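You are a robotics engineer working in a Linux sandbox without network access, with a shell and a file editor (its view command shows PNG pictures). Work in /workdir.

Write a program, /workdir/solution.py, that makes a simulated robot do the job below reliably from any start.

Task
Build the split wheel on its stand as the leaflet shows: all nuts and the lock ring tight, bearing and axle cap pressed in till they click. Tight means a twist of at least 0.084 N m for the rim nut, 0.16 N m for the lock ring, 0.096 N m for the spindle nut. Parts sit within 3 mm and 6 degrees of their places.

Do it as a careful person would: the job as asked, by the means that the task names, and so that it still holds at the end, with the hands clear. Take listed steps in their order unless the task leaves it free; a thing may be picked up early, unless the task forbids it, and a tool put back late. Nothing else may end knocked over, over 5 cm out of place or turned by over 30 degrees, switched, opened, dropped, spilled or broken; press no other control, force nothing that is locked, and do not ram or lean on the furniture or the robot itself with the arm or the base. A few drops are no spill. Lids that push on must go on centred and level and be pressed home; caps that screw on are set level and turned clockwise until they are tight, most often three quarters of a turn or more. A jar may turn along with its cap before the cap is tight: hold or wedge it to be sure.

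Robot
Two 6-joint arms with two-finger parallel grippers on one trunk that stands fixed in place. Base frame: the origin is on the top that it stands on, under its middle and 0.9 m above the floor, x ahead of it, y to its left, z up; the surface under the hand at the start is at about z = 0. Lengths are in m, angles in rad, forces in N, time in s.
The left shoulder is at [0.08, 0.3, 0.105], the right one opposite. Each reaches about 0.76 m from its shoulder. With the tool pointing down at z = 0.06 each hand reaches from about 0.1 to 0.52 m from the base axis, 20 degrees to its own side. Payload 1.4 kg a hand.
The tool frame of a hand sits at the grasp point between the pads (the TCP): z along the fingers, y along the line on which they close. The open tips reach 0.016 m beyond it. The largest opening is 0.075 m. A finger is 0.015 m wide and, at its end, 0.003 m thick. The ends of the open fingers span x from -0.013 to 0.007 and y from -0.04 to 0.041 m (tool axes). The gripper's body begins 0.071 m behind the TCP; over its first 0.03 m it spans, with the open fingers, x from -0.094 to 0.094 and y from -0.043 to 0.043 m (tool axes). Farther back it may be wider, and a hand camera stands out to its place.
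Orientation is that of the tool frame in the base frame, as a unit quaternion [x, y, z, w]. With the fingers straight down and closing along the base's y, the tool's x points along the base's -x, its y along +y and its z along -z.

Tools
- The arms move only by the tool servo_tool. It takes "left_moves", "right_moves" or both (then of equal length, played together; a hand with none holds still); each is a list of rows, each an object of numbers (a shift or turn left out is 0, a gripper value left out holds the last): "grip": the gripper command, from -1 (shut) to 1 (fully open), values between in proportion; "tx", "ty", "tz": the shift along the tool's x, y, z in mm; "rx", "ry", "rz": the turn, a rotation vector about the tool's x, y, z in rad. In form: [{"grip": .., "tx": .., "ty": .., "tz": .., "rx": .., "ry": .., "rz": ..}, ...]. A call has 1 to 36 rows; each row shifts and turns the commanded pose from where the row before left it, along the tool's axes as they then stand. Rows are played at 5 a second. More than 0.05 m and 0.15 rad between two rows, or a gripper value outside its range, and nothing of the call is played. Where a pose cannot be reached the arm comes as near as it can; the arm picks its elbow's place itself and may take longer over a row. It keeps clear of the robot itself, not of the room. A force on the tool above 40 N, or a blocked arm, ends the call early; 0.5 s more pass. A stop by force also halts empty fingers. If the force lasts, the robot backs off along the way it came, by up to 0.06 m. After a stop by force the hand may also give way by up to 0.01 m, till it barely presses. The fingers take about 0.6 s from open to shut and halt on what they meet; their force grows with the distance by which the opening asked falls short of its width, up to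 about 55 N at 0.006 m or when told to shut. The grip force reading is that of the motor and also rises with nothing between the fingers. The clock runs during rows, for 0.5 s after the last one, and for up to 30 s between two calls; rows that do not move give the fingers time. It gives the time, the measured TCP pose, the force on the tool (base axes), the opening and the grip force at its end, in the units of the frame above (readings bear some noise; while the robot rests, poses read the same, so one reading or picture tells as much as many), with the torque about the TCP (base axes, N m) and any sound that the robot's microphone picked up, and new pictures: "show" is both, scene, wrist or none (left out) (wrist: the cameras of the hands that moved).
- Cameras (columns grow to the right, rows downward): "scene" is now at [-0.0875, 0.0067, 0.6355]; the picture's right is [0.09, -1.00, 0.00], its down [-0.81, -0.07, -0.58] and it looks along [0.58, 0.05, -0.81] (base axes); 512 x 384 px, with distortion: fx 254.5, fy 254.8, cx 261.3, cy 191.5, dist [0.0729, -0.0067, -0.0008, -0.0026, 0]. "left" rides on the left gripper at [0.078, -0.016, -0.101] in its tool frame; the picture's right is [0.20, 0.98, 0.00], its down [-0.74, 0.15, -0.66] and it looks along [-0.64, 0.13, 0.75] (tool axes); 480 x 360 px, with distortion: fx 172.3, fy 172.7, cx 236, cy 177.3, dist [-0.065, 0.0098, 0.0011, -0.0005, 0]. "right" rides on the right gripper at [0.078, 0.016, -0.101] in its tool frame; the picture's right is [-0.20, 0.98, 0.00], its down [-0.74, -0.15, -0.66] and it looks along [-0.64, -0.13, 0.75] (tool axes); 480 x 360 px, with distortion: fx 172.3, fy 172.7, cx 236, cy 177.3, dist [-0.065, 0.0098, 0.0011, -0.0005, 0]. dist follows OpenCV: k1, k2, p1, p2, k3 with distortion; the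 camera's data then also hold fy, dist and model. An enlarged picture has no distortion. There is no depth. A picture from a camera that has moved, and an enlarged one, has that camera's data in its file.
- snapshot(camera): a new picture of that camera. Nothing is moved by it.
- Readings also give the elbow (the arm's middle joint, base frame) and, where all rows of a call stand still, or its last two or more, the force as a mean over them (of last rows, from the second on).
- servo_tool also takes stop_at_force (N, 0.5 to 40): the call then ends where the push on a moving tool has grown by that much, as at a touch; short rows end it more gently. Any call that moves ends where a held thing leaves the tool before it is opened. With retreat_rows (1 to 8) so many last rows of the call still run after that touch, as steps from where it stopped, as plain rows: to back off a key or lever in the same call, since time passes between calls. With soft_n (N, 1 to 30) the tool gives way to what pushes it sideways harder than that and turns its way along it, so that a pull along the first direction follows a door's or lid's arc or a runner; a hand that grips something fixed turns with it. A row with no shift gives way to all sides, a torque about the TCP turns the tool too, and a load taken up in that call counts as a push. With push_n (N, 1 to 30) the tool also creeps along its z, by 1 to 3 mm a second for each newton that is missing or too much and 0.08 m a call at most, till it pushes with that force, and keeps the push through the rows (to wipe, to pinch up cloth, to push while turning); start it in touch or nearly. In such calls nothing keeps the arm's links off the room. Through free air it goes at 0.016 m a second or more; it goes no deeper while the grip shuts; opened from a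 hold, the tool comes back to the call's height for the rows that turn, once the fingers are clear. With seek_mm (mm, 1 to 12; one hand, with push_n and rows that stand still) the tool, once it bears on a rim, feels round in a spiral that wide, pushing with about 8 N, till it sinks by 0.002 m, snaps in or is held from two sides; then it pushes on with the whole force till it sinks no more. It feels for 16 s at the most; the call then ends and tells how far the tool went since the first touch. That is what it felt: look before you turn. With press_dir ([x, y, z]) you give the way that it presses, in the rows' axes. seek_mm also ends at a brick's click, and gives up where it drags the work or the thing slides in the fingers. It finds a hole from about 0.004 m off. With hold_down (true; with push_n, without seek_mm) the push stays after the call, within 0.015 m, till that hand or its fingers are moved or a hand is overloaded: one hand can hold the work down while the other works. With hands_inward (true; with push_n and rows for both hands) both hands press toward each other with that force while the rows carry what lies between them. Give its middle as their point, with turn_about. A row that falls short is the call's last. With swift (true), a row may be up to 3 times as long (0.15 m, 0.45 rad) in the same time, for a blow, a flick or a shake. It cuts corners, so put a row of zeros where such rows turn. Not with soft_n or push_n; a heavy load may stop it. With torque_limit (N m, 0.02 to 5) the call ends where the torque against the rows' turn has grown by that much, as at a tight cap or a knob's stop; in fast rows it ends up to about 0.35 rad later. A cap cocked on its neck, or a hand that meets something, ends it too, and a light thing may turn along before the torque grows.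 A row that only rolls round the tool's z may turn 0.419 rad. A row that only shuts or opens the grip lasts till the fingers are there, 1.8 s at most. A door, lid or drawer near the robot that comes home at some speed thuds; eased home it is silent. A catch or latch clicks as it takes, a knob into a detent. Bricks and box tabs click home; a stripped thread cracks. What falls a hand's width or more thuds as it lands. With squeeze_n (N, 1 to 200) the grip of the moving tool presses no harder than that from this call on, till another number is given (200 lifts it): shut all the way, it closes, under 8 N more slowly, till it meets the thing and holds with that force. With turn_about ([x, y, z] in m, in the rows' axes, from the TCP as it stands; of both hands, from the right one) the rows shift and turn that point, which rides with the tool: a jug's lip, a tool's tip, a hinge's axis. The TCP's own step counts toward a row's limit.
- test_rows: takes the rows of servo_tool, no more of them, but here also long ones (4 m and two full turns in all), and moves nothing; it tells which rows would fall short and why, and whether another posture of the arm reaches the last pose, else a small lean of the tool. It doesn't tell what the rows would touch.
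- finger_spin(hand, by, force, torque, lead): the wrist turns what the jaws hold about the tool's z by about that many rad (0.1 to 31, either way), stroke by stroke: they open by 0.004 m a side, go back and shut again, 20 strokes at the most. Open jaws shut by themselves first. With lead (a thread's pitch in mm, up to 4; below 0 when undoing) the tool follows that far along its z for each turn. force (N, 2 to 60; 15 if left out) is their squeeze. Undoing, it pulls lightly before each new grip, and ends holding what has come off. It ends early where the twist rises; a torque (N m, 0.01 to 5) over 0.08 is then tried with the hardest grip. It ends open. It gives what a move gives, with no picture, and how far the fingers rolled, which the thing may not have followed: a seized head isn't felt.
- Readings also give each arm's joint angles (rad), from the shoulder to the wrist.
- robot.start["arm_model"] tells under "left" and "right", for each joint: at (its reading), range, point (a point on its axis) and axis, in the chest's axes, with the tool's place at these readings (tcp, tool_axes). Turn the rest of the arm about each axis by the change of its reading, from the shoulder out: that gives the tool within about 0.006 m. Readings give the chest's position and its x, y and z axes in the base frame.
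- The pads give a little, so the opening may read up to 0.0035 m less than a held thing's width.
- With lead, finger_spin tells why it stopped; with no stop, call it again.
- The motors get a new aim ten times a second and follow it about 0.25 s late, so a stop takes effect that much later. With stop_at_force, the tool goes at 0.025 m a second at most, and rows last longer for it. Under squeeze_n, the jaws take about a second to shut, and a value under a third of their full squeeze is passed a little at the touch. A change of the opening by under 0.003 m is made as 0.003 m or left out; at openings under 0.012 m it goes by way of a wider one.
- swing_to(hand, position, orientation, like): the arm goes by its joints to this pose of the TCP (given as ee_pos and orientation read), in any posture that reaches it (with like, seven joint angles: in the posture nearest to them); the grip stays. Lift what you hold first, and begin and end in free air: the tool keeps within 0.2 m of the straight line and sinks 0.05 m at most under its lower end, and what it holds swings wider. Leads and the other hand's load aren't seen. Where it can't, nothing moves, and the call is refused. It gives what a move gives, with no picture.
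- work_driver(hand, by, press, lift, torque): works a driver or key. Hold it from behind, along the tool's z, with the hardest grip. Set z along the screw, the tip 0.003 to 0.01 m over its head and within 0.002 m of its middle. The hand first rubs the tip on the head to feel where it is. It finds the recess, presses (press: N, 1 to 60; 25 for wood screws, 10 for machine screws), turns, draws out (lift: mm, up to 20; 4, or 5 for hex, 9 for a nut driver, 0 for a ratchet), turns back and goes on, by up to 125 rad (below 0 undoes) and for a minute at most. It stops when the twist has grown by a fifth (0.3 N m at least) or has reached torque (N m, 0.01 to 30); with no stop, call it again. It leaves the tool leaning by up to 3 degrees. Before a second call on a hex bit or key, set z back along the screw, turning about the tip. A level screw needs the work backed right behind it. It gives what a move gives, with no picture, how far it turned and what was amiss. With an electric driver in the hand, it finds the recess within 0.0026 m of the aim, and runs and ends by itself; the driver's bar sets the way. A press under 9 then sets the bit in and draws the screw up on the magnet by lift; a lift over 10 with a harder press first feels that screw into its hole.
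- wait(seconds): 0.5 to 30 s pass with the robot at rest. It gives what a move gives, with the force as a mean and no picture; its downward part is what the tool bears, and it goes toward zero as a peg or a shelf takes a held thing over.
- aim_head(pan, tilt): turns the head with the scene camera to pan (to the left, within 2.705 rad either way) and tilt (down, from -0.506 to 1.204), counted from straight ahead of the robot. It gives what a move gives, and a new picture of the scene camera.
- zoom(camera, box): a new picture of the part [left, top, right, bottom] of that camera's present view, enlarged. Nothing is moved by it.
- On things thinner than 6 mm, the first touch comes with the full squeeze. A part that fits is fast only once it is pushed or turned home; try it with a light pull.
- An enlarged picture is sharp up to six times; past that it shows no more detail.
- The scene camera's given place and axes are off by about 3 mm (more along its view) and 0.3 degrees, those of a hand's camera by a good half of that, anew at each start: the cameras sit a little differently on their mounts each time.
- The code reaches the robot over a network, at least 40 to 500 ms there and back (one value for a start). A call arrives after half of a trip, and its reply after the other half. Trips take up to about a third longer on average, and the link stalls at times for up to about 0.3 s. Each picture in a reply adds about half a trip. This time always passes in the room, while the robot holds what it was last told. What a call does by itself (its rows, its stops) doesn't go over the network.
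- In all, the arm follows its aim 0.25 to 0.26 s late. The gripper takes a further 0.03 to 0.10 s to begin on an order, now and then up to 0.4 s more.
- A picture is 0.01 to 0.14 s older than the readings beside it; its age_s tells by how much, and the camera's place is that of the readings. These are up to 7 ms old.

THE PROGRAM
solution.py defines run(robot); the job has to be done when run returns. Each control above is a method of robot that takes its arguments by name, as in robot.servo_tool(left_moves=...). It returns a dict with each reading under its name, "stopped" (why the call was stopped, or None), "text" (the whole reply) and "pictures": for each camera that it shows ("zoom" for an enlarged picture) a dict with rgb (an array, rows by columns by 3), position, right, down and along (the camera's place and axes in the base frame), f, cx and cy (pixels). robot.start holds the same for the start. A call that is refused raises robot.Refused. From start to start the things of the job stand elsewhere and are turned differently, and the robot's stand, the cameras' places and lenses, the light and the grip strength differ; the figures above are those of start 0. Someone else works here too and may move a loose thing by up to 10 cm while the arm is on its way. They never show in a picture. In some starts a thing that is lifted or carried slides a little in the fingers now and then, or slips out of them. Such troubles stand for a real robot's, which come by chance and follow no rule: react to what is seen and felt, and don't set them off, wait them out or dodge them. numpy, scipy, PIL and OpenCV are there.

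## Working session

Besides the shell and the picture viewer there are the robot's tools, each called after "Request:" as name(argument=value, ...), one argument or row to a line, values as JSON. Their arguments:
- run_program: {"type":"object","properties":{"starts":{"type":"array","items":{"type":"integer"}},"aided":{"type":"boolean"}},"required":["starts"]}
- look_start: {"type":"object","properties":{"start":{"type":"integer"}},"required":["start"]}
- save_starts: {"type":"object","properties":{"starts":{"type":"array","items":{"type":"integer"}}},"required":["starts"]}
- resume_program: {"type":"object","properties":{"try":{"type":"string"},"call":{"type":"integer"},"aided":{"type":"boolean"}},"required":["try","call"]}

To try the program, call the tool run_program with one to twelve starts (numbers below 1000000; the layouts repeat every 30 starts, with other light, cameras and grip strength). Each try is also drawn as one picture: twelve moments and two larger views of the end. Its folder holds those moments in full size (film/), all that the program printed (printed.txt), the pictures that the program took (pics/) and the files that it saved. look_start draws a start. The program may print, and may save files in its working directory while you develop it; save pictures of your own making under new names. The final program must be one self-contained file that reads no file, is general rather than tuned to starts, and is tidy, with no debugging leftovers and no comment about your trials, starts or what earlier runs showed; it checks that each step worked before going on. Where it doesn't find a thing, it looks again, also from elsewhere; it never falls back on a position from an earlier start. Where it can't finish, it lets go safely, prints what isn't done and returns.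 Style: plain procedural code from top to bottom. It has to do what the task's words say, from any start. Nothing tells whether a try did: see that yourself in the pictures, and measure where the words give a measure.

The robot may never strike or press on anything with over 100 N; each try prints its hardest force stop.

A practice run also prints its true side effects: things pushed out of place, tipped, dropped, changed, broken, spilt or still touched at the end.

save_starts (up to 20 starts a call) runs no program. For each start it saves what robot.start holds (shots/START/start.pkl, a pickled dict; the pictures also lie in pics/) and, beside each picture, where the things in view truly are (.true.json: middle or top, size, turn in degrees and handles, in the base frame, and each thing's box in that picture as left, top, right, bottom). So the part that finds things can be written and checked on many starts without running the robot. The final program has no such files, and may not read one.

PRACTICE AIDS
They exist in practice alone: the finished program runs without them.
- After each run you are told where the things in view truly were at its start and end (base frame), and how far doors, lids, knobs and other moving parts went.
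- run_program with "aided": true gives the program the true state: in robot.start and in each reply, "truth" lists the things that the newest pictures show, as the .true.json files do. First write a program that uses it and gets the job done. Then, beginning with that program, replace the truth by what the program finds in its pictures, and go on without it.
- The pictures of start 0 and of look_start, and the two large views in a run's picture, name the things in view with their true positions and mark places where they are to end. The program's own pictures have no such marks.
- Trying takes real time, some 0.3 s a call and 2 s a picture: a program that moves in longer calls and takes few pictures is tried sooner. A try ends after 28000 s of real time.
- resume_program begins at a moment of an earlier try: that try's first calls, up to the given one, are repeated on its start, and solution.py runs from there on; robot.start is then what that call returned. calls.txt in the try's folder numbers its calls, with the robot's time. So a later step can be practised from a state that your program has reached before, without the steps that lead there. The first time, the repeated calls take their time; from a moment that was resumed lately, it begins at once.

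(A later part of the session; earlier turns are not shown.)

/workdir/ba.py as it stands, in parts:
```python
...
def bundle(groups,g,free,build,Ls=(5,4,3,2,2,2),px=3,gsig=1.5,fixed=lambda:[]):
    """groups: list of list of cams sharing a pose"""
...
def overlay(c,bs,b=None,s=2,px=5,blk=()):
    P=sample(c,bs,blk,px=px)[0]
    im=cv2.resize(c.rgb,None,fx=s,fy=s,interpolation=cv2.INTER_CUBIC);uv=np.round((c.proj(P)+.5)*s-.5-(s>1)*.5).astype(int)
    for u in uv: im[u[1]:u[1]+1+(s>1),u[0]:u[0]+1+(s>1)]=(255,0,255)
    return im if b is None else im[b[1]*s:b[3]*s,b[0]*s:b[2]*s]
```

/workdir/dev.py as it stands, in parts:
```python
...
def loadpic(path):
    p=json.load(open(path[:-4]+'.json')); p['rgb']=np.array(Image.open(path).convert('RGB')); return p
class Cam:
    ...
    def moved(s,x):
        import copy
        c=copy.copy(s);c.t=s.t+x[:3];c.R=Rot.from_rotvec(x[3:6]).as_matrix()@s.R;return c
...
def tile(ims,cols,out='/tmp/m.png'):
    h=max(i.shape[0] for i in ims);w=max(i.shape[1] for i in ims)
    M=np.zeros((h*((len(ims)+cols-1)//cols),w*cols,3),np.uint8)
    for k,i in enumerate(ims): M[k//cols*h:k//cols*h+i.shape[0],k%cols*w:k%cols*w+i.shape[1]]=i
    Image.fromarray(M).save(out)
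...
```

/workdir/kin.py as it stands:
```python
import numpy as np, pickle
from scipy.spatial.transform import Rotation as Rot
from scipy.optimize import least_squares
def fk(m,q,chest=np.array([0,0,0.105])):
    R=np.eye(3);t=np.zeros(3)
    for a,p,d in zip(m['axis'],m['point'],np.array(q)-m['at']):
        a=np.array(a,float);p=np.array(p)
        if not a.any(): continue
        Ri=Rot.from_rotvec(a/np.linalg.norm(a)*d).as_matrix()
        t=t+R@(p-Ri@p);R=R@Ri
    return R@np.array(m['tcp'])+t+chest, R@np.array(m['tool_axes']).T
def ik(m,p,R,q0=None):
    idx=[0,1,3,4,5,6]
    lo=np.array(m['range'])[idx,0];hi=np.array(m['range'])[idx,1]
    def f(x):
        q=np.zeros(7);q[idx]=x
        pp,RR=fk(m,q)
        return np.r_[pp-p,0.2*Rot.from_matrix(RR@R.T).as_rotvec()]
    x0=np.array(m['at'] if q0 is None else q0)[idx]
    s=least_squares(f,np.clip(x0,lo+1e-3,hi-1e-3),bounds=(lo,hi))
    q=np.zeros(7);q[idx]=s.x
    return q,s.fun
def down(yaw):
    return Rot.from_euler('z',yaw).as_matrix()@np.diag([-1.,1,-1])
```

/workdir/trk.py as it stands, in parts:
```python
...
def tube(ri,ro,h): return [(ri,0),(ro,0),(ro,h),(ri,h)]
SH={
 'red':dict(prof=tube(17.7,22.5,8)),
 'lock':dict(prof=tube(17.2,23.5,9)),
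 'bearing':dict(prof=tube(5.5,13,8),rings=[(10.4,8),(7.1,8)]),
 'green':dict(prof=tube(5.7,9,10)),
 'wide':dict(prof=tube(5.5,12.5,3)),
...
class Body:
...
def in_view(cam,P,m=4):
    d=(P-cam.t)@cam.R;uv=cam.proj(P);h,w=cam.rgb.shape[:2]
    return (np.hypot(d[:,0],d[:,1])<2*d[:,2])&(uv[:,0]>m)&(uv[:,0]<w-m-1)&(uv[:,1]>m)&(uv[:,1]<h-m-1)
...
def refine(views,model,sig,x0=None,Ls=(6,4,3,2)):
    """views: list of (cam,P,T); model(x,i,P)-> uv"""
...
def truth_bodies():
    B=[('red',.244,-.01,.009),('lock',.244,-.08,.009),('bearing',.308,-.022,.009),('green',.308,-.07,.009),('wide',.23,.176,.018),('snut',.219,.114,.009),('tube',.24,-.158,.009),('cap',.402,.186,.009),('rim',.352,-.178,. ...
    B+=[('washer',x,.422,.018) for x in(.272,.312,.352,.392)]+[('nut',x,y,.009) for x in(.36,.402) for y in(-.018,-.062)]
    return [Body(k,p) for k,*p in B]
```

View /tmp/m.png

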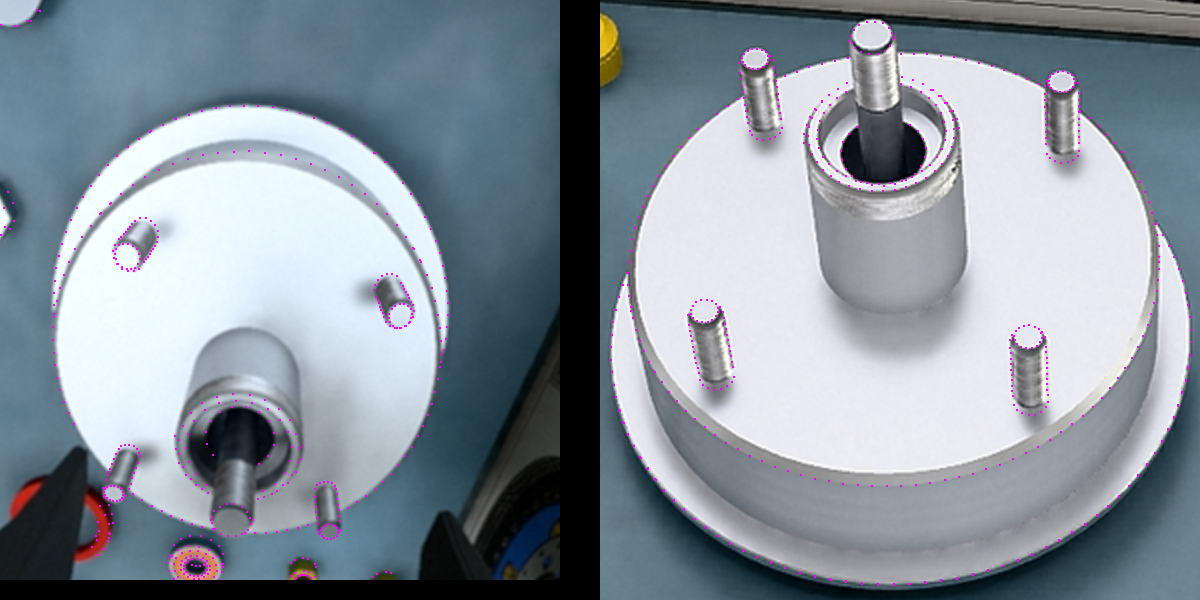

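```bash
cd /workdir; cat > /tmp/d3.py <<'E'
import sys;sys.path.insert(0,'/workdir');sys.path.insert(0,'/tmp')
from ba import *
import c as C
groups,g=pickle.load(open('/tmp/g2.pkl','rb'))
x=groups[-1][0]
groups[-1]=[]
for c in C.sc:
    c.t,c.R=x.t,x.R;groups[-1].append(c)
small=truth_bodies()+[Body('tyre',(.324,.294,.009))]
def build(g):
    SH['tyre']=dict(prof=[(g['ti'],37-g['tiz']),(70,0),(80,0),(g['t3r'],37-g['t3z']),(g['t4r'],37-g['t4z']),(g['to'],18.5),(g['t4r'],g['t4z']),(g['t3r'],g['t3z']),(80,g['t2z']),(70,37),(g['ti'],g['tiz'])])
    SH['rim']=dict(prof=[(g['ri'],0),(g['ro'],0),(g['ro'],g['rz']),(g['rb'],g['rz']),(g['rb'],g['rh']),(g['ri'],g['rh'])],rings=[(g['rk'],g['rz'],a*35.355,b*35.355) for a in(1,-1) for b in(1,-1)])
    SH['rotor']=dict(prof=[(g['oi'],0),(g['oo'],0),(g['oo'],g['oz']),(g['ob'],g['oz']),(g['ob'],g['oh']),(g['oi'],g['oh'])])
    SH['cap']=dict(prof=[(0,0),(g['cr'],0),(g['cr'],g['cz0']),(g['cr1'],g['cz']),(0,g['cz'])])
    SH['red']=dict(prof=tube(g['di'],g['do'],8));SH['lock']=dict(prof=tube(g['li'],g['lo'],9))
    SH['green']=dict(prof=tube(g['gi'],g['go'],10));SH['tube']=dict(prof=tube(g['ubi'],g['ubo'],38))
    SH['bearing']=dict(prof=tube(g['bi'],g['bo'],8),rings=[(g['b1'],8),(g['b2'],8)])
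    return C.build(g)+small
g.update(fz0=14,fz=17,dz0=48,dr=62,tr=59.5,tz=51,uz=22,uz0=21)
g.update(ti=63,tiz=35,t3r=87,t3z=33,t4r=91,t4z=26,to=92,t2z=36,ri=17.7,ro=69,rz=4,rb=23,rh=19,rk=4.6,oi=17.7,oo=55,oz=3,ob=23,oh=9,cr=8.5,cz0=11,cr1=5.5,cz=14,di=17.7,do=22.5,li=17.2,lo=23.5,gi=5.7,go=9,ubi=5.5,ubo=8,bi=5.5,bo=13,b1=10.4,b2=7.1)
groups=groups[:1]+groups[1:2]+groups[3:4]+groups[6:]
g=bundle(groups,g,list(g),build,Ls=(4,3,3,2,2,2))
pickle.dump((groups,g),open('/tmp/g3.pkl','wb'))
bs=build(g)
S=groups[-1]
tile([overlay(groups[2][0],bs,(100,30,380,320)),overlay(S[1],bs,(30,30,450,380),s=1),overlay(S[6],bs,(100,60,410,340)),overlay(S[7],bs,(200,40,490,300))],2)
E
rm /tmp/m.png; time python3 /tmp/d3.py
```

```text
4 0.659 3 0.732 3 0.74 2 0.773 2 0.774 2 0.774 
 {'x': (313.89, 0.08), 'y': (91.92, 0.05), 'fz0': (15.86, 0.28), 'fr': (68.73, 0.06), 'fz': (18.39, 0.24), 'dr': (60.96, 0.13), 'dz0': (45.49, 0.55), 'tr': (59.05, 0.05), 'tz': (50.35, 0.14), 'br': (16.92, 0.11), 'bz0': (93.26, 0.47), 'br1': (15.78, 0.06), 'bz': (95.25, 0.16), 'ir': (13.88, 0.06), 'iz': (88.35, 0.27), 'jr': (9.29, 0.08), 'sr': (4.92, 0.19), 'sz0': (125.3, 1.23), 'sr1': (4.41, 0.1), 'sz': (127.06, 0.26), 'ur': (3.89, 0.03), 'uz0': (21.02, 0.36), 'ur1': (3.02, 0.05), 'uz': (22.9, 0.15), 'R': (49.93, 0.05), 'yaw': (-0.02, 0.05), 'ti': (61.54, 0.06), 'tiz': (35.02, 0.1), 't3r': (88.66, 0.19), 't3z': (32.2, 0.29), 't4r': (91.7, 0.2), 't4z': (24.82, 0.76), 'to': (91.98, 0.16), 't2z': (36.1, 1.16), 'ri': (17.51, 0.13), 'ro': (68.61, 0.08), 'rz': (8.9, 0.15), 'rb': (22.96, 0.16), 'rh': (18.84, 0.22), 'rk': (4.54, 0.09), 'oi': (17.94, 0.11), 'oo': (54.71, 0.13), 'oz': (3.0, 1.5), 'ob': (23.63, 0.11), 'oh': (9.22, 0.19), 'cr': (8.44, 0.09), 'cz0': (10.95, 0.25), 'cr1': (5.65, 0.15), 'cz': (14.3, 0.27), 'di':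 (17.9, 0.06), 'do': (22.21, 0.05), 'li': (17.31, 0.07), 'lo': (23.48, 0.07), 'gi': (5.86, 0.11), 'go': (8.83, 0.07), 'ubi': (4.86, 0.26), 'ubo': (7.82, 0.09), 'bi': (5.28, 0.11), 'bo': (12.48, 0.07), 'b1': (10.83, 0.08), 'b2': (5.27, 0.13)}
real	1m25.215s
user	1m25.917s
sys	0m0.448s
```

View /tmp/m.png

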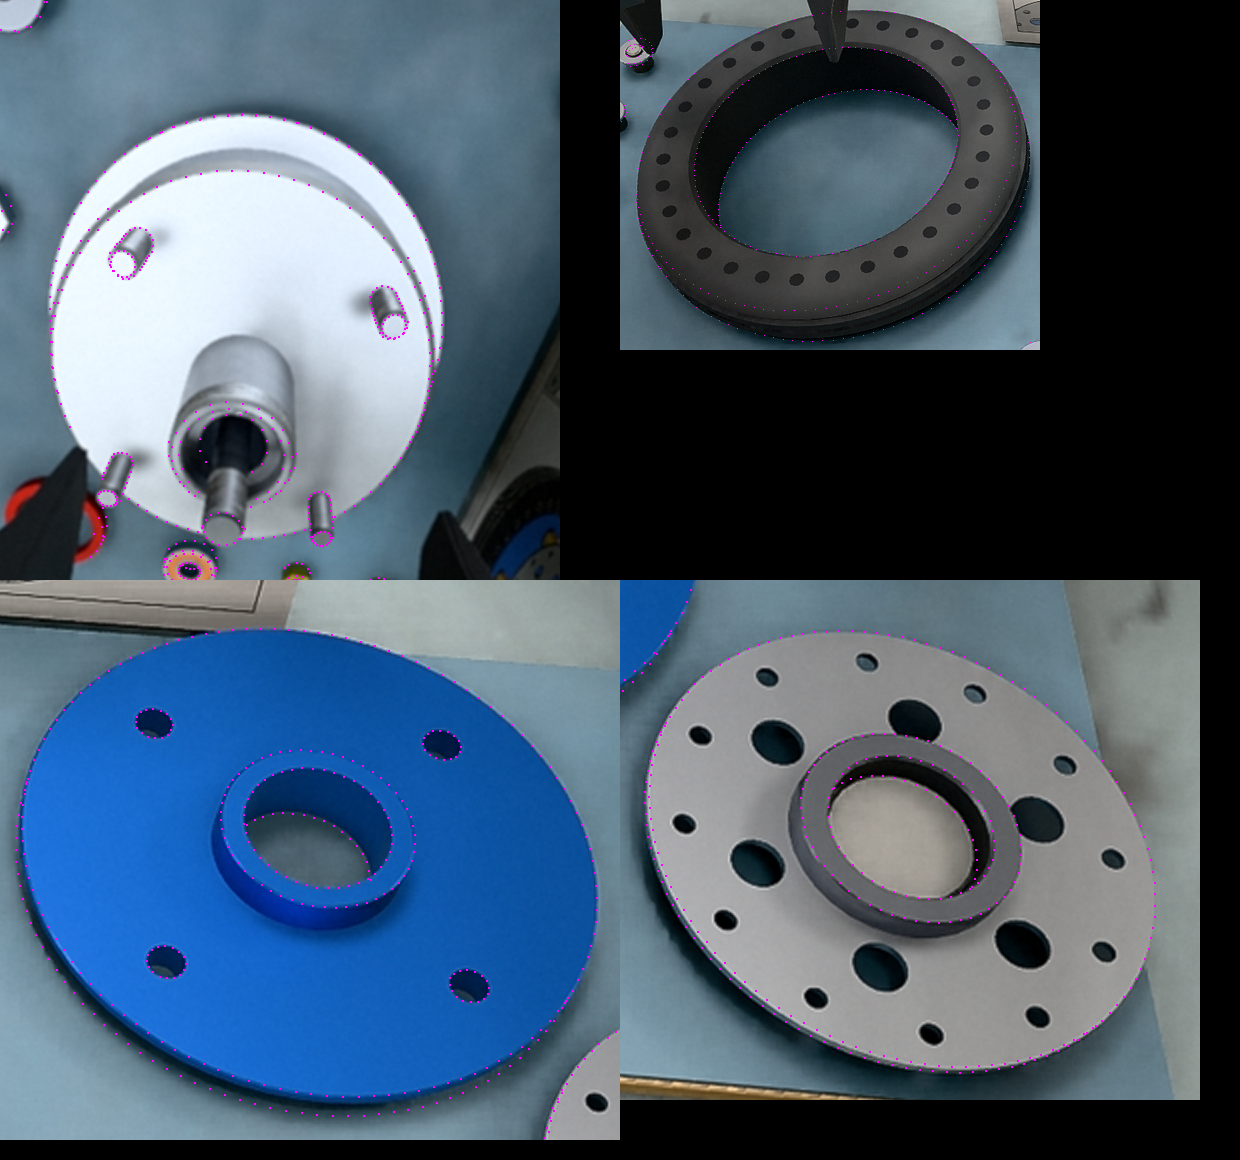

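```bash
cd /workdir; cat > /tmp/e.py <<'E'
import sys;sys.path.insert(0,'/workdir');sys.path.insert(0,'/tmp')
from ba import *
from kin import *
groups,g=pickle.load(open('/tmp/g2.pkl','rb'))
L=pickle.load(open('runs/006_start0/log.pkl','rb'))
m=L[0][1]['arm_model']['left']
ids=[40,43,49,52,58,61,64,67,70,73,76,79]
D=[]
for i,grp in zip(ids,groups):
    rd=L[i-1][1];raw=Cam(L[i][1]['pictures']['left']);c=grp[1]
    q=np.array(rd['left_joint angles']);p=np.array(rd['left_ee_pos']);R=Rot.from_quat(rd['left_orientation']).as_matrix()
    pk,Rk=fk(m,q)
    dR=c.R@raw.R.T;pt=c.t+dR@(p-raw.t)
    print(i,q[[0,1,3,4,5,6]].round(2),((pt-p)*1000).round(1),np.degrees(Rot.from_matrix(dR).as_rotvec()).round(2),'fk',((pk-p)*1000).round(1),np.degrees(Rot.from_matrix(Rk@R.T).as_rotvec()).round(2),(R.T@(raw.t-p)*1000).round(1))
    D.append((q,p,R,pt,dR))
def pred(x,q,p,R,mode):
    dq=np.zeros(7);dq[[0,1,3,4,5,6]]=x[:6]
    p0,R0=fk(m,q)
    r=np.hypot(p0[0]-.06,p0[1]-.3)
    dq[1]+=x[15]*(r-0.3)/0.1
    p1,R1=fk(m,q+dq)
    return p+p1-p0+R@x[6:9]+x[12:15],R1@R0.T@Rot.from_rotvec(R@x[9:12]).as_matrix()
for name,sig in [('joints+mount',[.05]*6+[.002]*3+[.003]*3+[1e-6]*3+[1e-6]),('+sag',[.05]*6+[.002]*3+[.003]*3+[1e-6]*3+[.01]),('+tool',[.05]*6+[.01]*3+[.05]*3+[1e-6]*3+[.01]),('+base',[.05]*6+[.01]*3+[.05]*3+[.01]*3+[.01])]:
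    sig=np.array(sig)
    def f(x):
        o=[]
        for q,p,R,pt,dR in D:
            a,b=pred(x*sig,q,p,R,0);o.append(np.r_[(a-pt)/0.0005,Rot.from_matrix(b@dR.T).as_rotvec()/0.003])
        return np.r_[np.concatenate(o),x]
    s=least_squares(f,np.zeros(16));x=s.x*sig
    res=s.fun[:-16].reshape(-1,6)
    print(name,np.degrees(x[:6]).round(2),(x[6:9]*1000).round(1),np.degrees(x[9:12]).round(2),(x[12:15]*1000).round(1),np.degrees(x[15]).round(2),'rms',(res.std(0)*[.5,.5,.5,.172,.172,.172]).round(2))
E
python3 /tmp/e.py
```

```text
40 [0.66 0.44 1.17 1.53 1.57 0.06] [-0.2  3.  -4.2] [1.11 1.57 1.37] fk [ 0.3 -0.2 -0.4] [-0.   -0.    0.07] [  78.1  -15.6 -100.5]
43 [0.56 0.36 1.28 1.5  1.57 0.86] [ 0.   2.6 -4.2] [1.03 1.7  1.22] fk [ 0.1 -0.2 -0.3] [ 0.01 -0.01 -0.  ] [  77.6  -15.5 -100.5]
49 [0.66 0.43 1.18 1.53 1.57 0.06] [-0.   3.6 -4.2] [1.18 1.6  1.44] fk [-0.   0.2 -0.3] [ 0.01  0.04 -0.01] [  78.3  -15.7 -100.5]
52 [ 0.76  0.36  1.28  1.5   1.57 -0.83] [-0.9  5.3 -5.4] [1.34 1.78 1.53] fk [0.  0.1 0.2] [ 0.07 -0.11 -0.03] [  78.2  -16.2 -100.4]
58 [ 0.77  0.36  1.28  1.5   1.57 -0.84] [-1.6  4.2 -5.4] [1.32 1.77 1.31] fk [ 0.2  0.3 -0.3] [ 0.04  0.01 -0.  ] [  78.2  -16.1 -100.4]
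61 [0.66 0.43 1.18 1.53 1.57 0.06] [-0.9  2.6 -4.1] [1.17 1.58 1.19] fk [-0.2 -0.1  0.3] [-0.02 -0.04 -0.05] [  78.1  -15.5 -100.4]
64 [0.9  0.46 1.14 1.53 1.57 0.08] [ 1.2  5.3 -5.6] [1.73 1.57 1.37] fk [ 0.  -0.4 -0.2] [-0.1  -0.05 -0.02] [  78.1  -15.4 -100.2]
67 [0.84 0.68 1.11 1.36 1.58 0.03] [ 0.8  5.9 -6.3] [1.55 1.61 1.13] fk [-0.1 -0.1 -0.1] [-0.02  0.05  0.01] [  78.2  -15.7 -100.4]
70 [ 0.93  0.61  1.22  1.32  1.57 -0.88] [ 0.9  8.  -7.6] [1.74 1.71 1.43] fk [-0.3  0.3 -0.5] [ 0.2  -0.02  0.  ] [  78.2  -16.5 -100.6]
73 [0.78 0.5  1.38 1.25 1.57 1.16] [ 2.2  6.5 -6.8] [1.41 1.83 1.19] fk [-0.   0.3 -0.3] [ 0.04  0.02 -0.01] [  77.4  -15.6 -100.5]
76 [0.88 0.44 1.18 1.52 1.57 0.38] [ 1.7  5.1 -5.9] [1.69 1.51 1.4 ] fk [ 0.6  0.1 -0.2] [ 0.05 -0.07 -0.02] [  78.   -15.4 -100.3]
79 [ 0.29 -0.01  1.73  1.42  1.57  0.09] [-0.1  0.1 -2.3] [0.07 1.95 1.24] fk [ 0.2 -0.1  0.1] [-0.06 -0.15  0.08] [  78.   -15.8 -100.1]
joints+mount [-0.88  1.4  -0.56  1.44 -0.24  0.43] [-0.5 -1.1  0.5] [-0.03 -0.14  0.  ] [ 0. -0. -0.] 0.0 rms [0.73 1.13 0.59 0.14 0.15 0.12]
+sag [-0.89  1.27 -0.45  1.35 -0.24  0.43] [-0.6 -1.1  0.4] [-0.03 -0.1   0.  ] [ 0. -0. -0.] 0.13 rms [0.76 1.13 0.55 0.13 0.13 0.12]
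+tool [-0.89  1.29 -0.52  1.43 -0.24 -0.06] [-0.6 -1.5  0.6] [-0.04 -0.12 -0.48] [ 0. -0.  0.] 0.12 rms [0.75 1.13 0.55 0.13 0.13 0.12]
+base [-0.05 -0.13  0.45  1.79 -0.25  0.29] [-0.8 -1.4  3.9] [-0.02 -0.15 -0.97] [ 7.6  0.1 -0.5] 0.43 rms [0.65 0.66 0.56 0.12 0.15 0.12]
```

```bash
cd /workdir; cat > /tmp/f.py <<'E'
import sys;sys.path.insert(0,'/workdir')
from ba import *
c=Cam(loadpic('runs/002_start0/pics/002_zoom.png')).moved(np.array([ 0.0013,-0.0014,-0.0022,0.0002,0.0014,-0.0044]))
b=c.onz(np.array([(386,316),(66,311)],float),0.0);print(b,np.linalg.norm(b[0]-b[1]))
for z in np.arange(.2,.32,.02):
    t=c.onz(np.array([(419,99),(32,91)],float),z);print(t.ravel(),np.linalg.norm(t[0]-t[1]))
E
python3 /tmp/f.py
cat > solution.py <<'E'
import numpy as np, pickle, time
from scipy.spatial.transform import Rotation as Rot
np.set_printoptions(precision=2,suppress=True,linewidth=170)
def down(yaw):
    return Rot.from_euler('z',yaw).as_matrix()@np.diag([-1.,1,-1])
LOG=[]
def proj(p,P):
    d=np.array(P)-p['position']
    x,y=d@p['right']/(d@p['along']),d@p['down']/(d@p['along'])
    k=p['dist']; r2=x*x+y*y; s=1+k[0]*r2+k[1]*r2*r2
    return p['cx']+p['f']*(x*s+2*k[2]*x*y+k[3]*(r2+2*x*x)),p['cy']+p['fy']*(y*s+k[2]*(r2+2*y*y)+2*k[3]*x*y)
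def run(robot):
    C={};T=[time.time(),0]
    def rec(tag,r,h='left'):
        LOG.append((tag,r,dict(C),h))
        t=time.time();s='%s wall %.1f'%(tag,t-T[0]);T[0]=t
        if 'time' in r and C:
            e=(np.array(r[h+'_ee_pos'])-C['p'])*1000
            a=np.degrees((Rot.from_quat(r[h+'_orientation'])*Rot.from_matrix(C['R']).inv()).as_rotvec())
            print(s,'sim %.1f'%(r['time']-T[1]),'err',e,a,'F',r[h+'_wrist_force'],r['stopped'] or '','reach' in r['text']);T[1]=r['time']
        else: print(s)
        return r
    def swing(p,R,h):
        C['p']=np.array(p);C['R']=R
        return rec('swing',robot.swing_to(hand=h,position=list(p),orientation=list(Rot.from_matrix(R).as_quat())),h)
    def move(p,R,h,still=0):
        p=np.array(p);rv=Rot.from_matrix(C['R'].T@R).as_rotvec()
        n=int(max(np.linalg.norm(p-C['p'])/0.04,np.linalg.norm(rv)/0.145))+1
        rows=[];Rc=C['R']
        for i in range(n):
            t=Rc.T@(p-C['p'])/n*1000
            rows.append(dict(zip(['tx','ty','tz','rx','ry','rz'],map(float,np.r_[t,rv/n]))))
            Rc=Rc@Rot.from_rotvec(rv/n).as_matrix()
        C['p']=p;C['R']=R
        return rec('move',robot.servo_tool(**{h+'_moves':rows+[{'tx':0}]*still}),h)
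    rec('s',robot.start);print(time.strftime('%H:%M:%S'))
    def tilt(yaw,t): return down(yaw)@Rot.from_euler('y',-t).as_matrix()
    swing((0.30,0.297,0.16),down(0),'left')
    for i,(p,R) in enumerate([((0.25,0.2,0.165),down(-0.4)),((0.30,0.10,0.165),down(-1.5)),((0.30,0.0,0.165),tilt(-0.9,0.35)),((0.30,-0.1,0.1),tilt(-1.2,0.35)),((0.26,-0.04,0.07),down(-0.9)),((0.24,0.0,0.165),tilt(-0.9,0.3)),((0.30,0.10,0.165),down(0.5)),((0.32,0.36,0.10),down(0.3))]):
        move(p,R,'left',still=2)
        rec('zoom',robot.zoom(camera='left',box=[100,10,380,220]))
    p=robot.start['pictures']['scene']
    for P in [(0.31,0.22,0.02),(0.31,-0.14,0.02)]:
        u,v=proj(p,P);w=p['f']*0.32
        rec('szoom',robot.zoom(camera='scene',box=[int(u-w),int(v-w*.75),int(u+w),int(v+w*.75)]))
    pickle.dump(LOG,open('log.pkl','wb'))
    print(time.strftime('%H:%M:%S'))
E
```

```text
[[ 0.4407 -0.1849  0.    ]
 [ 0.4297  0.2315  0.    ]] 0.4164941187430641
[ 0.6505 -0.2321  0.2     0.6468  0.3026  0.2   ] 0.5346892387240273
[ 0.6189 -0.2218  0.22    0.6154  0.2895  0.22  ] 0.5113046229915092
[ 0.5873 -0.2115  0.24    0.5839  0.2764  0.24  ] 0.487920007258991
[ 0.5557 -0.2012  0.26    0.5525  0.2633  0.26  ] 0.4645353915264729
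[ 0.5241 -0.191   0.28    0.5211  0.2502  0.28  ] 0.4411507757939548
[ 0.4925 -0.1807  0.3     0.4896  0.2371  0.3   ] 0.4177661600614367
```

Request:
run_program(
  starts=[1,2,3],
  aided=true,
)

```text
start 1: the program ran to its end; ended at 20 s after 19 calls; force stops 0; side effects: none; picture: runs/007_start1/film.png
truly, at the start (base frame, m): solid tyre middle [0.324, 0.294, 0.028], turned -90.0 degrees; outer rim middle [0.352, -0.178, 0.019], turned -90.0 degrees; rim washer middle [0.272, 0.422, 0.019], turned -90.0 degrees; rim washer middle [0.312, 0.422, 0.019], turned -90.0 degrees; rim washer middle [0.352, 0.422, 0.019], turned -90.0 degrees; disc spacer middle [0.244, -0.01, 0.013], turned -90.0 degrees; brake rotor middle [0.262, -0.279, 0.024], turned -90.0 degrees; spacer tube middle [0.24, -0.158, 0.028], turned -90.0 degrees; axle spacer middle [0.308, -0.07, 0.014], turned -90.0 degrees; wide washer middle [0.23, 0.176, 0.02], turned -90.0 degrees; rim nut middle [0.36, -0.018, 0.014], turned -90.0 degrees; rim nut middle [0.36, -0.062, 0.014], turned -90.0 degrees; rim nut middle [0.402, -0.018, 0.014], turned -90.0 degrees; rim nut middle [0.402, -0.062, 0.014], turned -90.0 degrees; lock ring middle [0.244, -0.08, 0.014], turned -90.0 degrees; hub bearing middle [0.308, -0.022, 0.013], turned -90.0 degrees
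truly, at the end (base frame, m): solid tyre middle [0.324, 0.294, 0.028], turned -90.0 degrees; outer rim middle [0.352, -0.178, 0.019], turned -90.0 degrees; rim washer middle [0.272, 0.422, 0.019], turned -90.0 degrees; rim washer middle [0.312, 0.422, 0.019], turned -90.0 degrees; rim washer middle [0.352, 0.422, 0.019], turned -90.0 degrees; disc spacer middle [0.244, -0.01, 0.013], turned -90.0 degrees; brake rotor middle [0.262, -0.279, 0.024], turned -90.0 degrees; spacer tube middle [0.24, -0.158, 0.028], turned -90.0 degrees; axle spacer middle [0.308, -0.07, 0.014], turned -90.0 degrees; wide washer middle [0.23, 0.176, 0.02], turned -90.0 degrees; rim nut middle [0.36, -0.018, 0.014], turned -90.0 degrees; rim nut middle [0.36, -0.062, 0.014], turned -90.0 degrees; rim nut middle [0.402, -0.018, 0.014], turned -90.0 degrees; rim nut middle [0.402, -0.062, 0.014], turned -90.0 degrees; lock ring middle [0.244, -0.08, 0.014], turned -90.0 degrees; hub bearing middle [0.308, -0.022, 0.013], turned -90.0 degrees
s wall 0.0
16:29:35
swing wall 2.6 sim 0.9 err [-0.4  0.  -1.6] [-0.34  0.34  0.23] F [-0.6, 0.5, 0.0]  False
move wall 5.5 sim 1.6 err [ 2.7  2.2 -0.9] [-0.36 -0.04  0.19] F [0.9, -0.1, 0.2]  False
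zoom wall 1.5
move wall 6.3 sim 2.8 err [ 1.7 -1.   1.7] [-0.64 -0.35  0.16] F [0.7, 0.4, 0.2]  False
zoom wall 1.7
move wall 6.0 sim 2.3 err [ 0.1 -2.  -0.9] [ 0.    0.21 -0.34] F [-0.3, -0.9, -0.3]  False
zoom wall 1.3
move wall 4.2 sim 1.8 err [ 1.7 -0.8  1.2] [-0.15 -0.18  0.39] F [-0.6, 1.1, -0.2]  False
zoom wall 1.3
move wall 4.5 sim 2.0 err [-1.1 -2.6  0.4] [-0.31 -0.11 -0.03] F [0.3, 0.9, -0.3]  False
zoom wall 1.7
move wall 4.8 sim 1.8 err [-1.2  1.8  0.3] [ 0.19  0.1  -0.11] F [0.5, -0.6, 0.7]  False
zoom wall 1.2
move wall 9.0 sim 3.2 err [-0.6  0.5 -0.3] [ 0.    0.   -0.27] F [-0.3, -0.1, 0.2]  False
zoom wall 1.2
move wall 6.9 sim 2.6 err [0.4 0.4 0.2] [0.11 0.02 0.06] F [-0.6, 0.0, 0.0]  False
zoom wall 1.2
szoom wall 1.3
szoom wall 1.4
16:30:39

start 2: the program ran to its end; ended at 22 s after 19 calls; force stops 0; side effects: none; picture: runs/007_start2/film.png
truly, at the start (base frame, m): solid tyre middle [0.324, 0.294, 0.028], turned -90.0 degrees; outer rim middle [0.352, -0.178, 0.019], turned -90.0 degrees; rim washer middle [0.272, 0.422, 0.019], turned -90.0 degrees; rim washer middle [0.312, 0.422, 0.019], turned -90.0 degrees; rim washer middle [0.352, 0.422, 0.019], turned -90.0 degrees; rim washer middle [0.392, 0.422, 0.019], turned -90.0 degrees; disc spacer middle [0.244, -0.01, 0.013], turned -90.0 degrees; brake rotor middle [0.262, -0.279, 0.024], turned -90.0 degrees; spacer tube middle [0.24, -0.158, 0.028], turned -90.0 degrees; axle spacer middle [0.308, -0.07, 0.014], turned -90.0 degrees; wide washer middle [0.23, 0.176, 0.02], turned -90.0 degrees; rim nut middle [0.36, -0.062, 0.014], turned -90.0 degrees; rim nut middle [0.402, -0.018, 0.014], turned -90.0 degrees; rim nut middle [0.402, -0.062, 0.014],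 turned -90.0 degrees; lock ring middle [0.244, -0.08, 0.014], turned -90.0 degrees; hub bearing middle [0.308, -0.022, 0.013], turned -90.0 degrees
truly, at the end (base frame, m): solid tyre middle [0.324, 0.294, 0.028], turned -90.0 degrees; outer rim middle [0.352, -0.178, 0.019], turned -90.0 degrees; rim washer middle [0.272, 0.422, 0.019], turned -90.0 degrees; rim washer middle [0.312, 0.422, 0.019], turned -90.0 degrees; rim washer middle [0.352, 0.422, 0.019], turned -90.0 degrees; rim washer middle [0.392, 0.422, 0.019], turned -90.0 degrees; disc spacer middle [0.244, -0.01, 0.013], turned -90.0 degrees; brake rotor middle [0.262, -0.279, 0.024], turned -90.0 degrees; spacer tube middle [0.24, -0.158, 0.028], turned -90.0 degrees; axle spacer middle [0.308, -0.07, 0.014], turned -90.0 degrees; wide washer middle [0.23, 0.176, 0.02], turned -90.0 degrees; rim nut middle [0.36, -0.018, 0.014], turned -90.0 degrees; rim nut middle [0.36, -0.062, 0.014], turned -90.0 degrees; rim nut middle [0.402, -0.018, 0.014], turned -90.0 degrees; rim nut middle [0.402, -0.062, 0.014], turned -90.0 degrees; lock ring middle [0.244, -0.08, 0.014], turned -90.0 degrees
s wall 0.0
16:29:35
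swing wall 2.8 sim 0.9 err [ 0.1 -0.5 -1.6] [-0.11  0.   -0.34] F [-0.2, 0.2, -2.7]  False
move wall 4.8 sim 1.7 err [-0.2  0.4  0.2] [-0.16 -0.2  -0.15] F [-0.1, 0.1, 0.0]  False
zoom wall 1.9
move wall 7.8 sim 3.2 err [-1.   0.1  1.1] [-0.16 -0.17  0.4 ] F [0.2, 0.8, 0.3]  False
zoom wall 1.9
move wall 6.1 sim 2.4 err [-1.   0.1 -2.4] [-0.05  0.5  -0.03] F [1.4, -0.6, 0.1]  False
zoom wall 1.4
move wall 4.4 sim 2.1 err [ 0.   3.9 -0.7] [0.38 0.16 0.34] F [-0.9, 1.2, -0.4]  False
zoom wall 1.4
move wall 5.0 sim 2.3 err [-0.2 -0.2  1.5] [-0.31 -0.11 -0.23] F [-0.5, 3.1, 0.1]  False
zoom wall 2.1
move wall 5.3 sim 2.1 err [ 1.7 -0.  -0.2] [-0.05  0.23  0.22] F [0.8, -0.5, 0.2]  False
zoom wall 1.4
move wall 9.3 sim 3.5 err [-0.8  1.   1. ] [ 0.2  -0.3  -0.27] F [-1.3, 0.2, 0.2]  False
zoom wall 2.0
move wall 8.8 sim 3.0 err [-0.3 -0.8 -0.2] [ 0.23  0.03 -0.17] F [1.0, 0.2, 0.2]  False
zoom wall 1.7
szoom wall 1.9
szoom wall 1.9
16:30:47

start 3: the program ran to its end; ended at 21 s after 19 calls; force stops 0; side effects: none; picture: runs/007_start3/film.png
truly, at the start (base frame, m): solid tyre middle [0.324, 0.294, 0.028], turned -90.0 degrees; outer rim middle [0.352, -0.178, 0.019], turned -90.0 degrees; rim washer middle [0.272, 0.422, 0.019], turned -90.0 degrees; rim washer middle [0.312, 0.422, 0.019], turned -90.0 degrees; rim washer middle [0.352, 0.422, 0.019], turned -90.0 degrees; disc spacer middle [0.244, -0.01, 0.013], turned -90.0 degrees; brake rotor middle [0.262, -0.279, 0.024], turned -90.0 degrees; spacer tube middle [0.24, -0.158, 0.028], turned -90.0 degrees; axle spacer middle [0.308, -0.07, 0.014], turned -90.0 degrees; wide washer middle [0.23, 0.176, 0.02], turned -90.0 degrees; rim nut middle [0.36, -0.062, 0.014], turned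 -90.0 degrees; rim nut middle [0.402, -0.018, 0.014], turned -90.0 degrees; rim nut middle [0.402, -0.062, 0.014], turned -90.0 degrees; lock ring middle [0.244, -0.08, 0.014], turned -90.0 degrees; hub bearing middle [0.308, -0.022, 0.013], turned -90.0 degrees; spindle nut middle [0.219, 0.114, 0.014], turned -90.0 degrees
truly, at the end (base frame, m): solid tyre middle [0.324, 0.294, 0.028], turned -90.0 degrees; outer rim middle [0.352, -0.178, 0.019], turned -90.0 degrees; rim washer middle [0.272, 0.422, 0.019], turned -90.0 degrees; rim washer middle [0.312, 0.422, 0.019], turned -90.0 degrees; rim washer middle [0.352, 0.422, 0.019], turned -90.0 degrees; disc spacer middle [0.244, -0.01, 0.013], turned -90.0 degrees; brake rotor middle [0.262, -0.279, 0.024], turned -90.0 degrees; spacer tube middle [0.24, -0.158, 0.028], turned -90.0 degrees; axle spacer middle [0.308, -0.07, 0.014], turned -90.0 degrees; wide washer middle [0.23, 0.176, 0.02], turned -90.0 degrees; rim nut middle [0.36, -0.018, 0.014], turned -90.0 degrees; rim nut middle [0.36, -0.062, 0.014], turned -90.0 degrees; rim nut middle [0.402, -0.018, 0.014], turned -90.0 degrees; rim nut middle [0.402, -0.062, 0.014], turned -90.0 degrees; lock ring middle [0.244, -0.08, 0.014], turned -90.0 degrees; hub bearing middle [0.308, -0.022, 0.013], turned -90.0 degrees
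s wall 0.0
16:29:34
swing wall 2.6 sim 0.9 err [-0.2 -0.7 -1.4] [-0.11  0.23 -0.23] F [0.5, 0.4, -0.9]  False
move wall 4.8 sim 1.6 err [ 0.7  1.1 -1.7] [-0.25 -0.07  0.19] F [1.5, 0.4, 0.0]  False
zoom wall 1.7
move wall 7.9 sim 3.0 err [0.  0.6 0.3] [ 0.01 -0.16  0.16] F [-0.5, 0.4, -0.2]  False
zoom wall 1.9
move wall 5.5 sim 2.3 err [-0.2  0.7  0. ] [ 0.24  0.24 -0.17] F [-0.1, 0.3, -1.0]  False
zoom wall 1.3
move wall 4.2 sim 1.9 err [-1.1  1.7  1.3] [-0.01 -0.    0.28] F [-0.1, -0.1, 0.4]  False
zoom wall 1.2
move wall 5.0 sim 2.1 err [-1.4 -0.4  1.6] [-0.41  0.2  -0.28] F [0.2, 0.8, 0.3]  False
zoom wall 1.6
move wall 4.7 sim 1.9 err [-0.4  0.  -0.2] [-0.18  0.15 -0.04] F [0.4, -0.1, 1.1]  False
zoom wall 1.2
move wall 9.5 sim 3.3 err [-0.7 -0.6 -0.1] [ 0.03 -0.11 -0.16] F [-1.1, 0.8, -0.7]  False
zoom wall 1.7
move wall 7.5 sim 2.7 err [-1.9 -0.5 -1.3] [0.1  0.13 0.19] F [0.1, -0.6, 0.5]  False
zoom wall 1.3
szoom wall 1.6
szoom wall 1.7
16:30:41
```

```bash
cd /workdir; cat > solution.py <<'E'
import numpy as np, pickle, time
from scipy.spatial.transform import Rotation as Rot
LOG=[]
def proj(p,P):
    d=np.array(P)-p['position']
    x,y=d@p['right']/(d@p['along']),d@p['down']/(d@p['along'])
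    k=p['dist']; r2=x*x+y*y; s=1+k[0]*r2+k[1]*r2*r2
    return p['cx']+p['f']*(x*s+2*k[2]*x*y+k[3]*(r2+2*x*x)),p['cy']+p['fy']*(y*s+k[2]*(r2+2*y*y)+2*k[3]*x*y)
def run(robot):
    p=robot.start['pictures']['scene']
    def rec(r): LOG.append(r);return r
    rec(robot.start)
    rec(robot.servo_tool(left_moves=[{'grip':1}]));rec(robot.zoom(camera='left',box=[170,100,310,205]))
    rec(robot.servo_tool(left_moves=[{'grip':-0.3}]));rec(robot.zoom(camera='left',box=[170,100,310,205]))
    rec(robot.servo_tool(left_moves=[{'grip':-1}]));rec(robot.zoom(camera='left',box=[170,100,310,205]))
    rec(robot.servo_tool(left_moves=[{'grip':-0.3,'tz':-15},{'tz':-15}]))
    P=np.array([0.24,-0.07,0.24]);z=np.array([0.2,-1,0.2]);z/=np.linalg.norm(z)
    v=P-0.08*z-p['position'];v-=z*(v@z);v/=np.linalg.norm(v)
    for x in (-v,np.cross(v,z),np.cross(z,v)):
        R=np.c_[x,np.cross(z,x),z]
        try: r=rec(robot.swing_to(hand='left',position=list(P),orientation=list(Rot.from_matrix(R).as_quat())))
        except robot.Refused as e: print(e);continue
        r=rec(robot.wait(seconds=0.7));print(r['left_joint angles'],r['left_ee_pos'])
        u,w=proj(p,P-0.11*z)
        rec(robot.zoom(camera='scene',box=[int(u-84),int(w-63),int(u+84),int(w+63)]))
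        u,w=proj(p,P-0.02*z)
        rec(robot.zoom(camera='scene',box=[int(u-42),int(w-32),int(u+43),int(w+32)]))
    pickle.dump(LOG,open('log.pkl','wb'))
E
```

```text
(no output)
```

Request:
run_program(
  starts=[0],
  aided=true,
)

```text
start 0: the program ran to its end; ended at 8 s after 13 calls; force stops 0; side effects: none; picture: runs/008_start0/film.png
truly, at the start (base frame, m): solid tyre middle [0.324, 0.294, 0.028], turned -90.0 degrees; outer rim middle [0.352, -0.178, 0.019], turned -90.0 degrees; rim washer middle [0.272, 0.422, 0.019], turned -90.0 degrees; rim washer middle [0.312, 0.422, 0.019], turned -90.0 degrees; rim washer middle [0.352, 0.422, 0.019], turned -90.0 degrees; disc spacer middle [0.244, -0.01, 0.013], turned -90.0 degrees; brake rotor middle [0.262, -0.279, 0.024], turned -90.0 degrees; spacer tube middle [0.24, -0.158, 0.028], turned -90.0 degrees; axle spacer middle [0.308, -0.07, 0.014], turned -90.0 degrees; wide washer middle [0.23, 0.176, 0.02], turned -90.0 degrees; rim nut middle [0.36, -0.018, 0.014], turned -90.0 degrees; rim nut middle [0.36, -0.062, 0.014], turned -90.0 degrees; rim nut middle [0.402, -0.018, 0.014], turned -90.0 degrees; rim nut middle [0.402, -0.062, 0.014], turned -90.0 degrees; lock ring middle [0.244, -0.08, 0.014], turned -90.0 degrees; hub bearing middle [0.308, -0.022, 0.013], turned -90.0 degrees
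truly, at the end (base frame, m): solid tyre middle [0.324, 0.294, 0.028], turned -90.0 degrees; outer rim middle [0.352, -0.178, 0.019], turned -90.0 degrees; rim washer middle [0.272, 0.422, 0.019], turned -90.0 degrees; rim washer middle [0.312, 0.422, 0.019], turned -90.0 degrees; rim washer middle [0.352, 0.422, 0.019], turned -90.0 degrees; disc spacer middle [0.244, -0.01, 0.013], turned -90.0 degrees; brake rotor middle [0.262, -0.279, 0.024], turned -90.0 degrees; spacer tube middle [0.24, -0.158, 0.028], turned -90.0 degrees; axle spacer middle [0.308, -0.07, 0.014], turned -90.0 degrees; wide washer middle [0.23, 0.176, 0.02], turned -90.0 degrees; rim nut middle [0.36, -0.018, 0.014], turned -90.0 degrees; rim nut middle [0.36, -0.062, 0.014], turned -90.0 degrees; rim nut middle [0.402, -0.018, 0.014], turned -90.0 degrees; rim nut middle [0.402, -0.062, 0.014], turned -90.0 degrees; lock ring middle [0.244, -0.08, 0.014], turned -90.0 degrees; hub bearing middle [0.308, -0.022, 0.013], turned -90.0 degrees
it found no way there; nothing moved
[0.827, -0.093, 0.0, 2.545, -1.11, 1.04, 1.049] [0.2418, -0.0703, 0.2409]
it found no way there; nothing moved
```

```bash
cd /workdir; cat > /tmp/f.py <<'E'
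import sys;sys.path.insert(0,'/workdir')
from ba import *
L=pickle.load(open(sorted(glob.glob('runs/*'))[-1]+'/log.pkl','rb'))
o=[];k=0
for r in L[1:]:
    if 'time' in r: rd=r;continue
    c=Cam(r['pictures']['zoom']);p=np.array(rd['left_ee_pos']);R=Rot.from_quat(rd['left_orientation']).as_matrix()
    k+=1
    if k<=3: o.append(c.rgb);print(rd['left_grip_width']);continue
    if k>7: break
    v=(p-c.t)@R;ax=1 if abs(v[0])>abs(v[1]) else 0
    big=k%2==0;res=0.0006 if big else 0.0002
    zs=np.arange(480)*res+(-0.26 if big else -0.07);us=(np.arange(360)-180)*res
    U,Z=np.meshgrid(us,zs,indexing='ij');Q=np.zeros(U.shape+(3,));Q[...,ax]=U;Q[...,2]=Z
    if ax==1 and big: Q[...,0]=-0.044
    uv=c.proj(Q@R.T+p).astype(np.float32);im=cv2.remap(c.rgb,uv[...,0],uv[...,1],cv2.INTER_LINEAR)
    im=(255*(im/255.)**0.55).astype(np.uint8)
    st=0.02 if big else 0.01
    for u in np.arange(-0.1,0.101,st):
        for z in np.arange(-0.26,0.03,st):
            a,b=int(round((z-zs[0])/res)),int(round((u-us[0])/res))
            cv2.circle(im,(a,b),3 if abs(u)+abs(z)<1e-6 else 1,(255,0,0),-1)
    print('axis',ax,v);o.append(im)
tile([o[i] for i in(0,1,3,4,5,6)],2)
E
rm /tmp/m.png; python3 /tmp/f.py
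```

```text
0.0749
0.0261
0.0
axis 0 [0.0013 0.5161 0.0613]
axis 0 [0.0013 0.5161 0.0613]Traceback (most recent call last):
  File "/tmp/f.py", line 24, in <module>
    tile([o[i] for i in(0,1,3,4,5,6)],2)
          ~^^^
IndexError: list index out of range
```

View /tmp/m.png

```text
The path /tmp/m.png does not exist. Please provide a valid path.
```

```bash
cd /workdir; sed -i 's/tile(\[o\[i\] for i in(0,1,3,4,5,6)\],2)/tile(o,3)/' /tmp/f.py; python3 /tmp/f.py
```

```text
0.0749
0.0261
0.0
axis 0 [0.0013 0.5161 0.0613]
axis 0 [0.0013 0.5161 0.0613]
```

View /tmp/m.png

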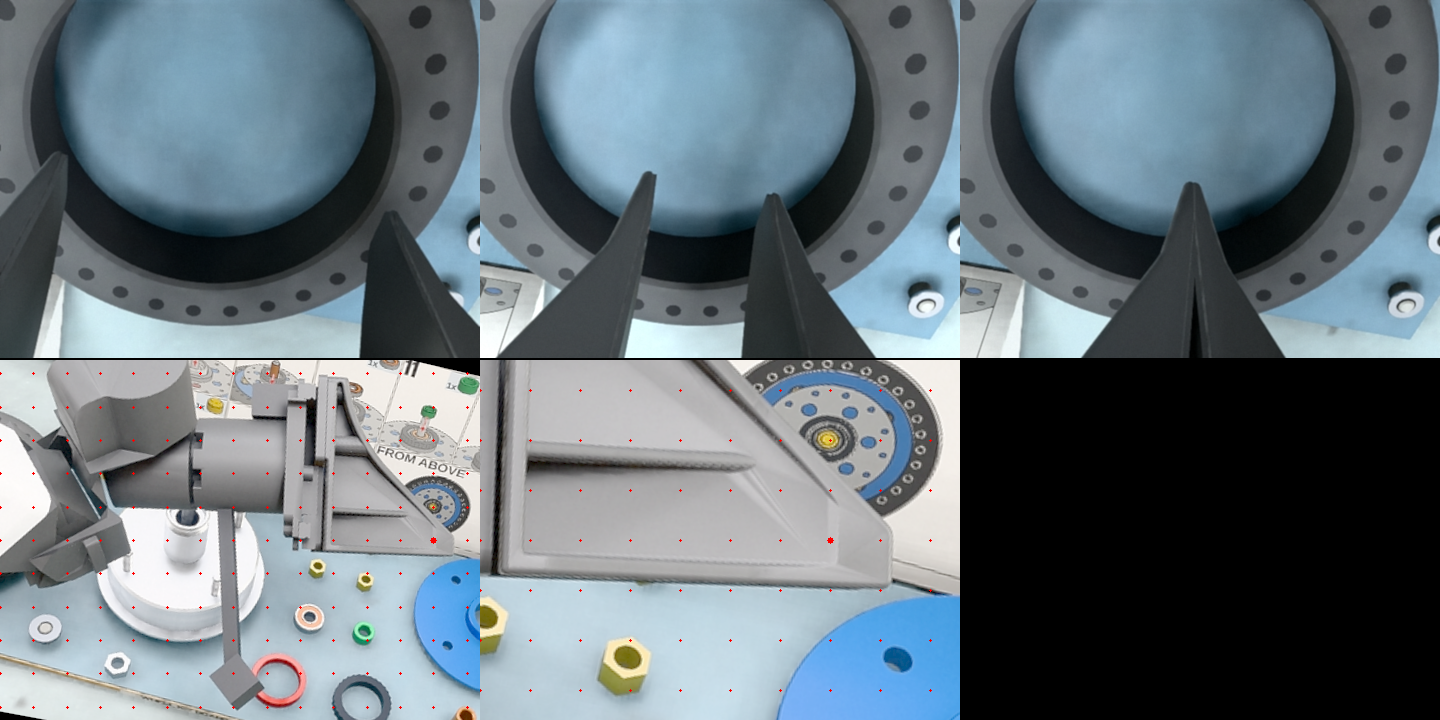

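```bash
cd /workdir; cat > /tmp/f.py <<'E'
import sys;sys.path.insert(0,'/workdir')
from ba import *
groups,g=pickle.load(open('/tmp/g3.pkl','rb'))
x0=np.array([ 0.0013,-0.0014,-0.0022,0.0002,0.0014,-0.0044])
c=Cam(loadpic('runs/002_start0/pics/002_zoom.png')).moved(x0)
def rect(x):
    u=np.array([-np.sin(x[2]),np.cos(x[2]),0]);v=np.array([np.cos(x[2])*np.sin(x[3]),np.sin(x[2])*np.sin(x[3]),np.cos(x[3])])
    return lambda Q:np.array([x[0],x[1],0])+Q[:,:1]*u*x[4]+Q[:,1:2]*v*x[5]
t=np.linspace(0.03,0.97,40)
Q=np.vstack([np.c_[t-.5,0*t+1,0*t],np.c_[0*t-.5,t,0*t],np.c_[0*t+.5,t,0*t]]);T=np.repeat([[1,0,0],[0,1,0],[0,1,0]],40,0)
b=np.array([.435,.028,0,.19,.42,.305])
views=[]
for cam in [c]+[grp[1] for grp in groups[:-1]]:
    P=rect(b)(Q);k=in_view(cam,P)
    if getattr(cam,'mask',None) is not None:
        uv=np.round(cam.proj(P[k])).astype(int);k[k]=~cam.mask[uv[:,1],uv[:,0]]
    if k.sum()>5: views.append((cam,Q[k],T[k]))
x,res,C=refine(views,lambda x,i,P:views[i][0].proj(rect(b+x)(P)),[.01,.01,.03,.05,.01,.01],Ls=(10,8,6,4,3,2,2))
print(b+x,np.sqrt(np.diag(C)),(abs(res)<1).mean())
o=[]
Q2=np.vstack([Q,np.c_[t-.5,0*t+.03,0*t],np.c_[t-.5,0*t,0*t]])
for cam in [c,groups[0][1],groups[2][1]]:
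    im=cam.rgb.copy();P=rect(b+x)(Q2);uv=np.round(cam.proj(P[in_view(cam,P)])).astype(int)
    for u in uv: im[u[1]:u[1]+2,u[0]:u[0]+2]=(255,0,255)
    o.append(im)
tile(o,3)
E
rm /tmp/m.png; python3 /tmp/f.py
```

```text
[0.4282 0.0291 0.0019 0.2071 0.4204 0.3066] [0.0011 0.0005 0.004  0.0067 0.0011 0.0009] 0.9555555555555556
```

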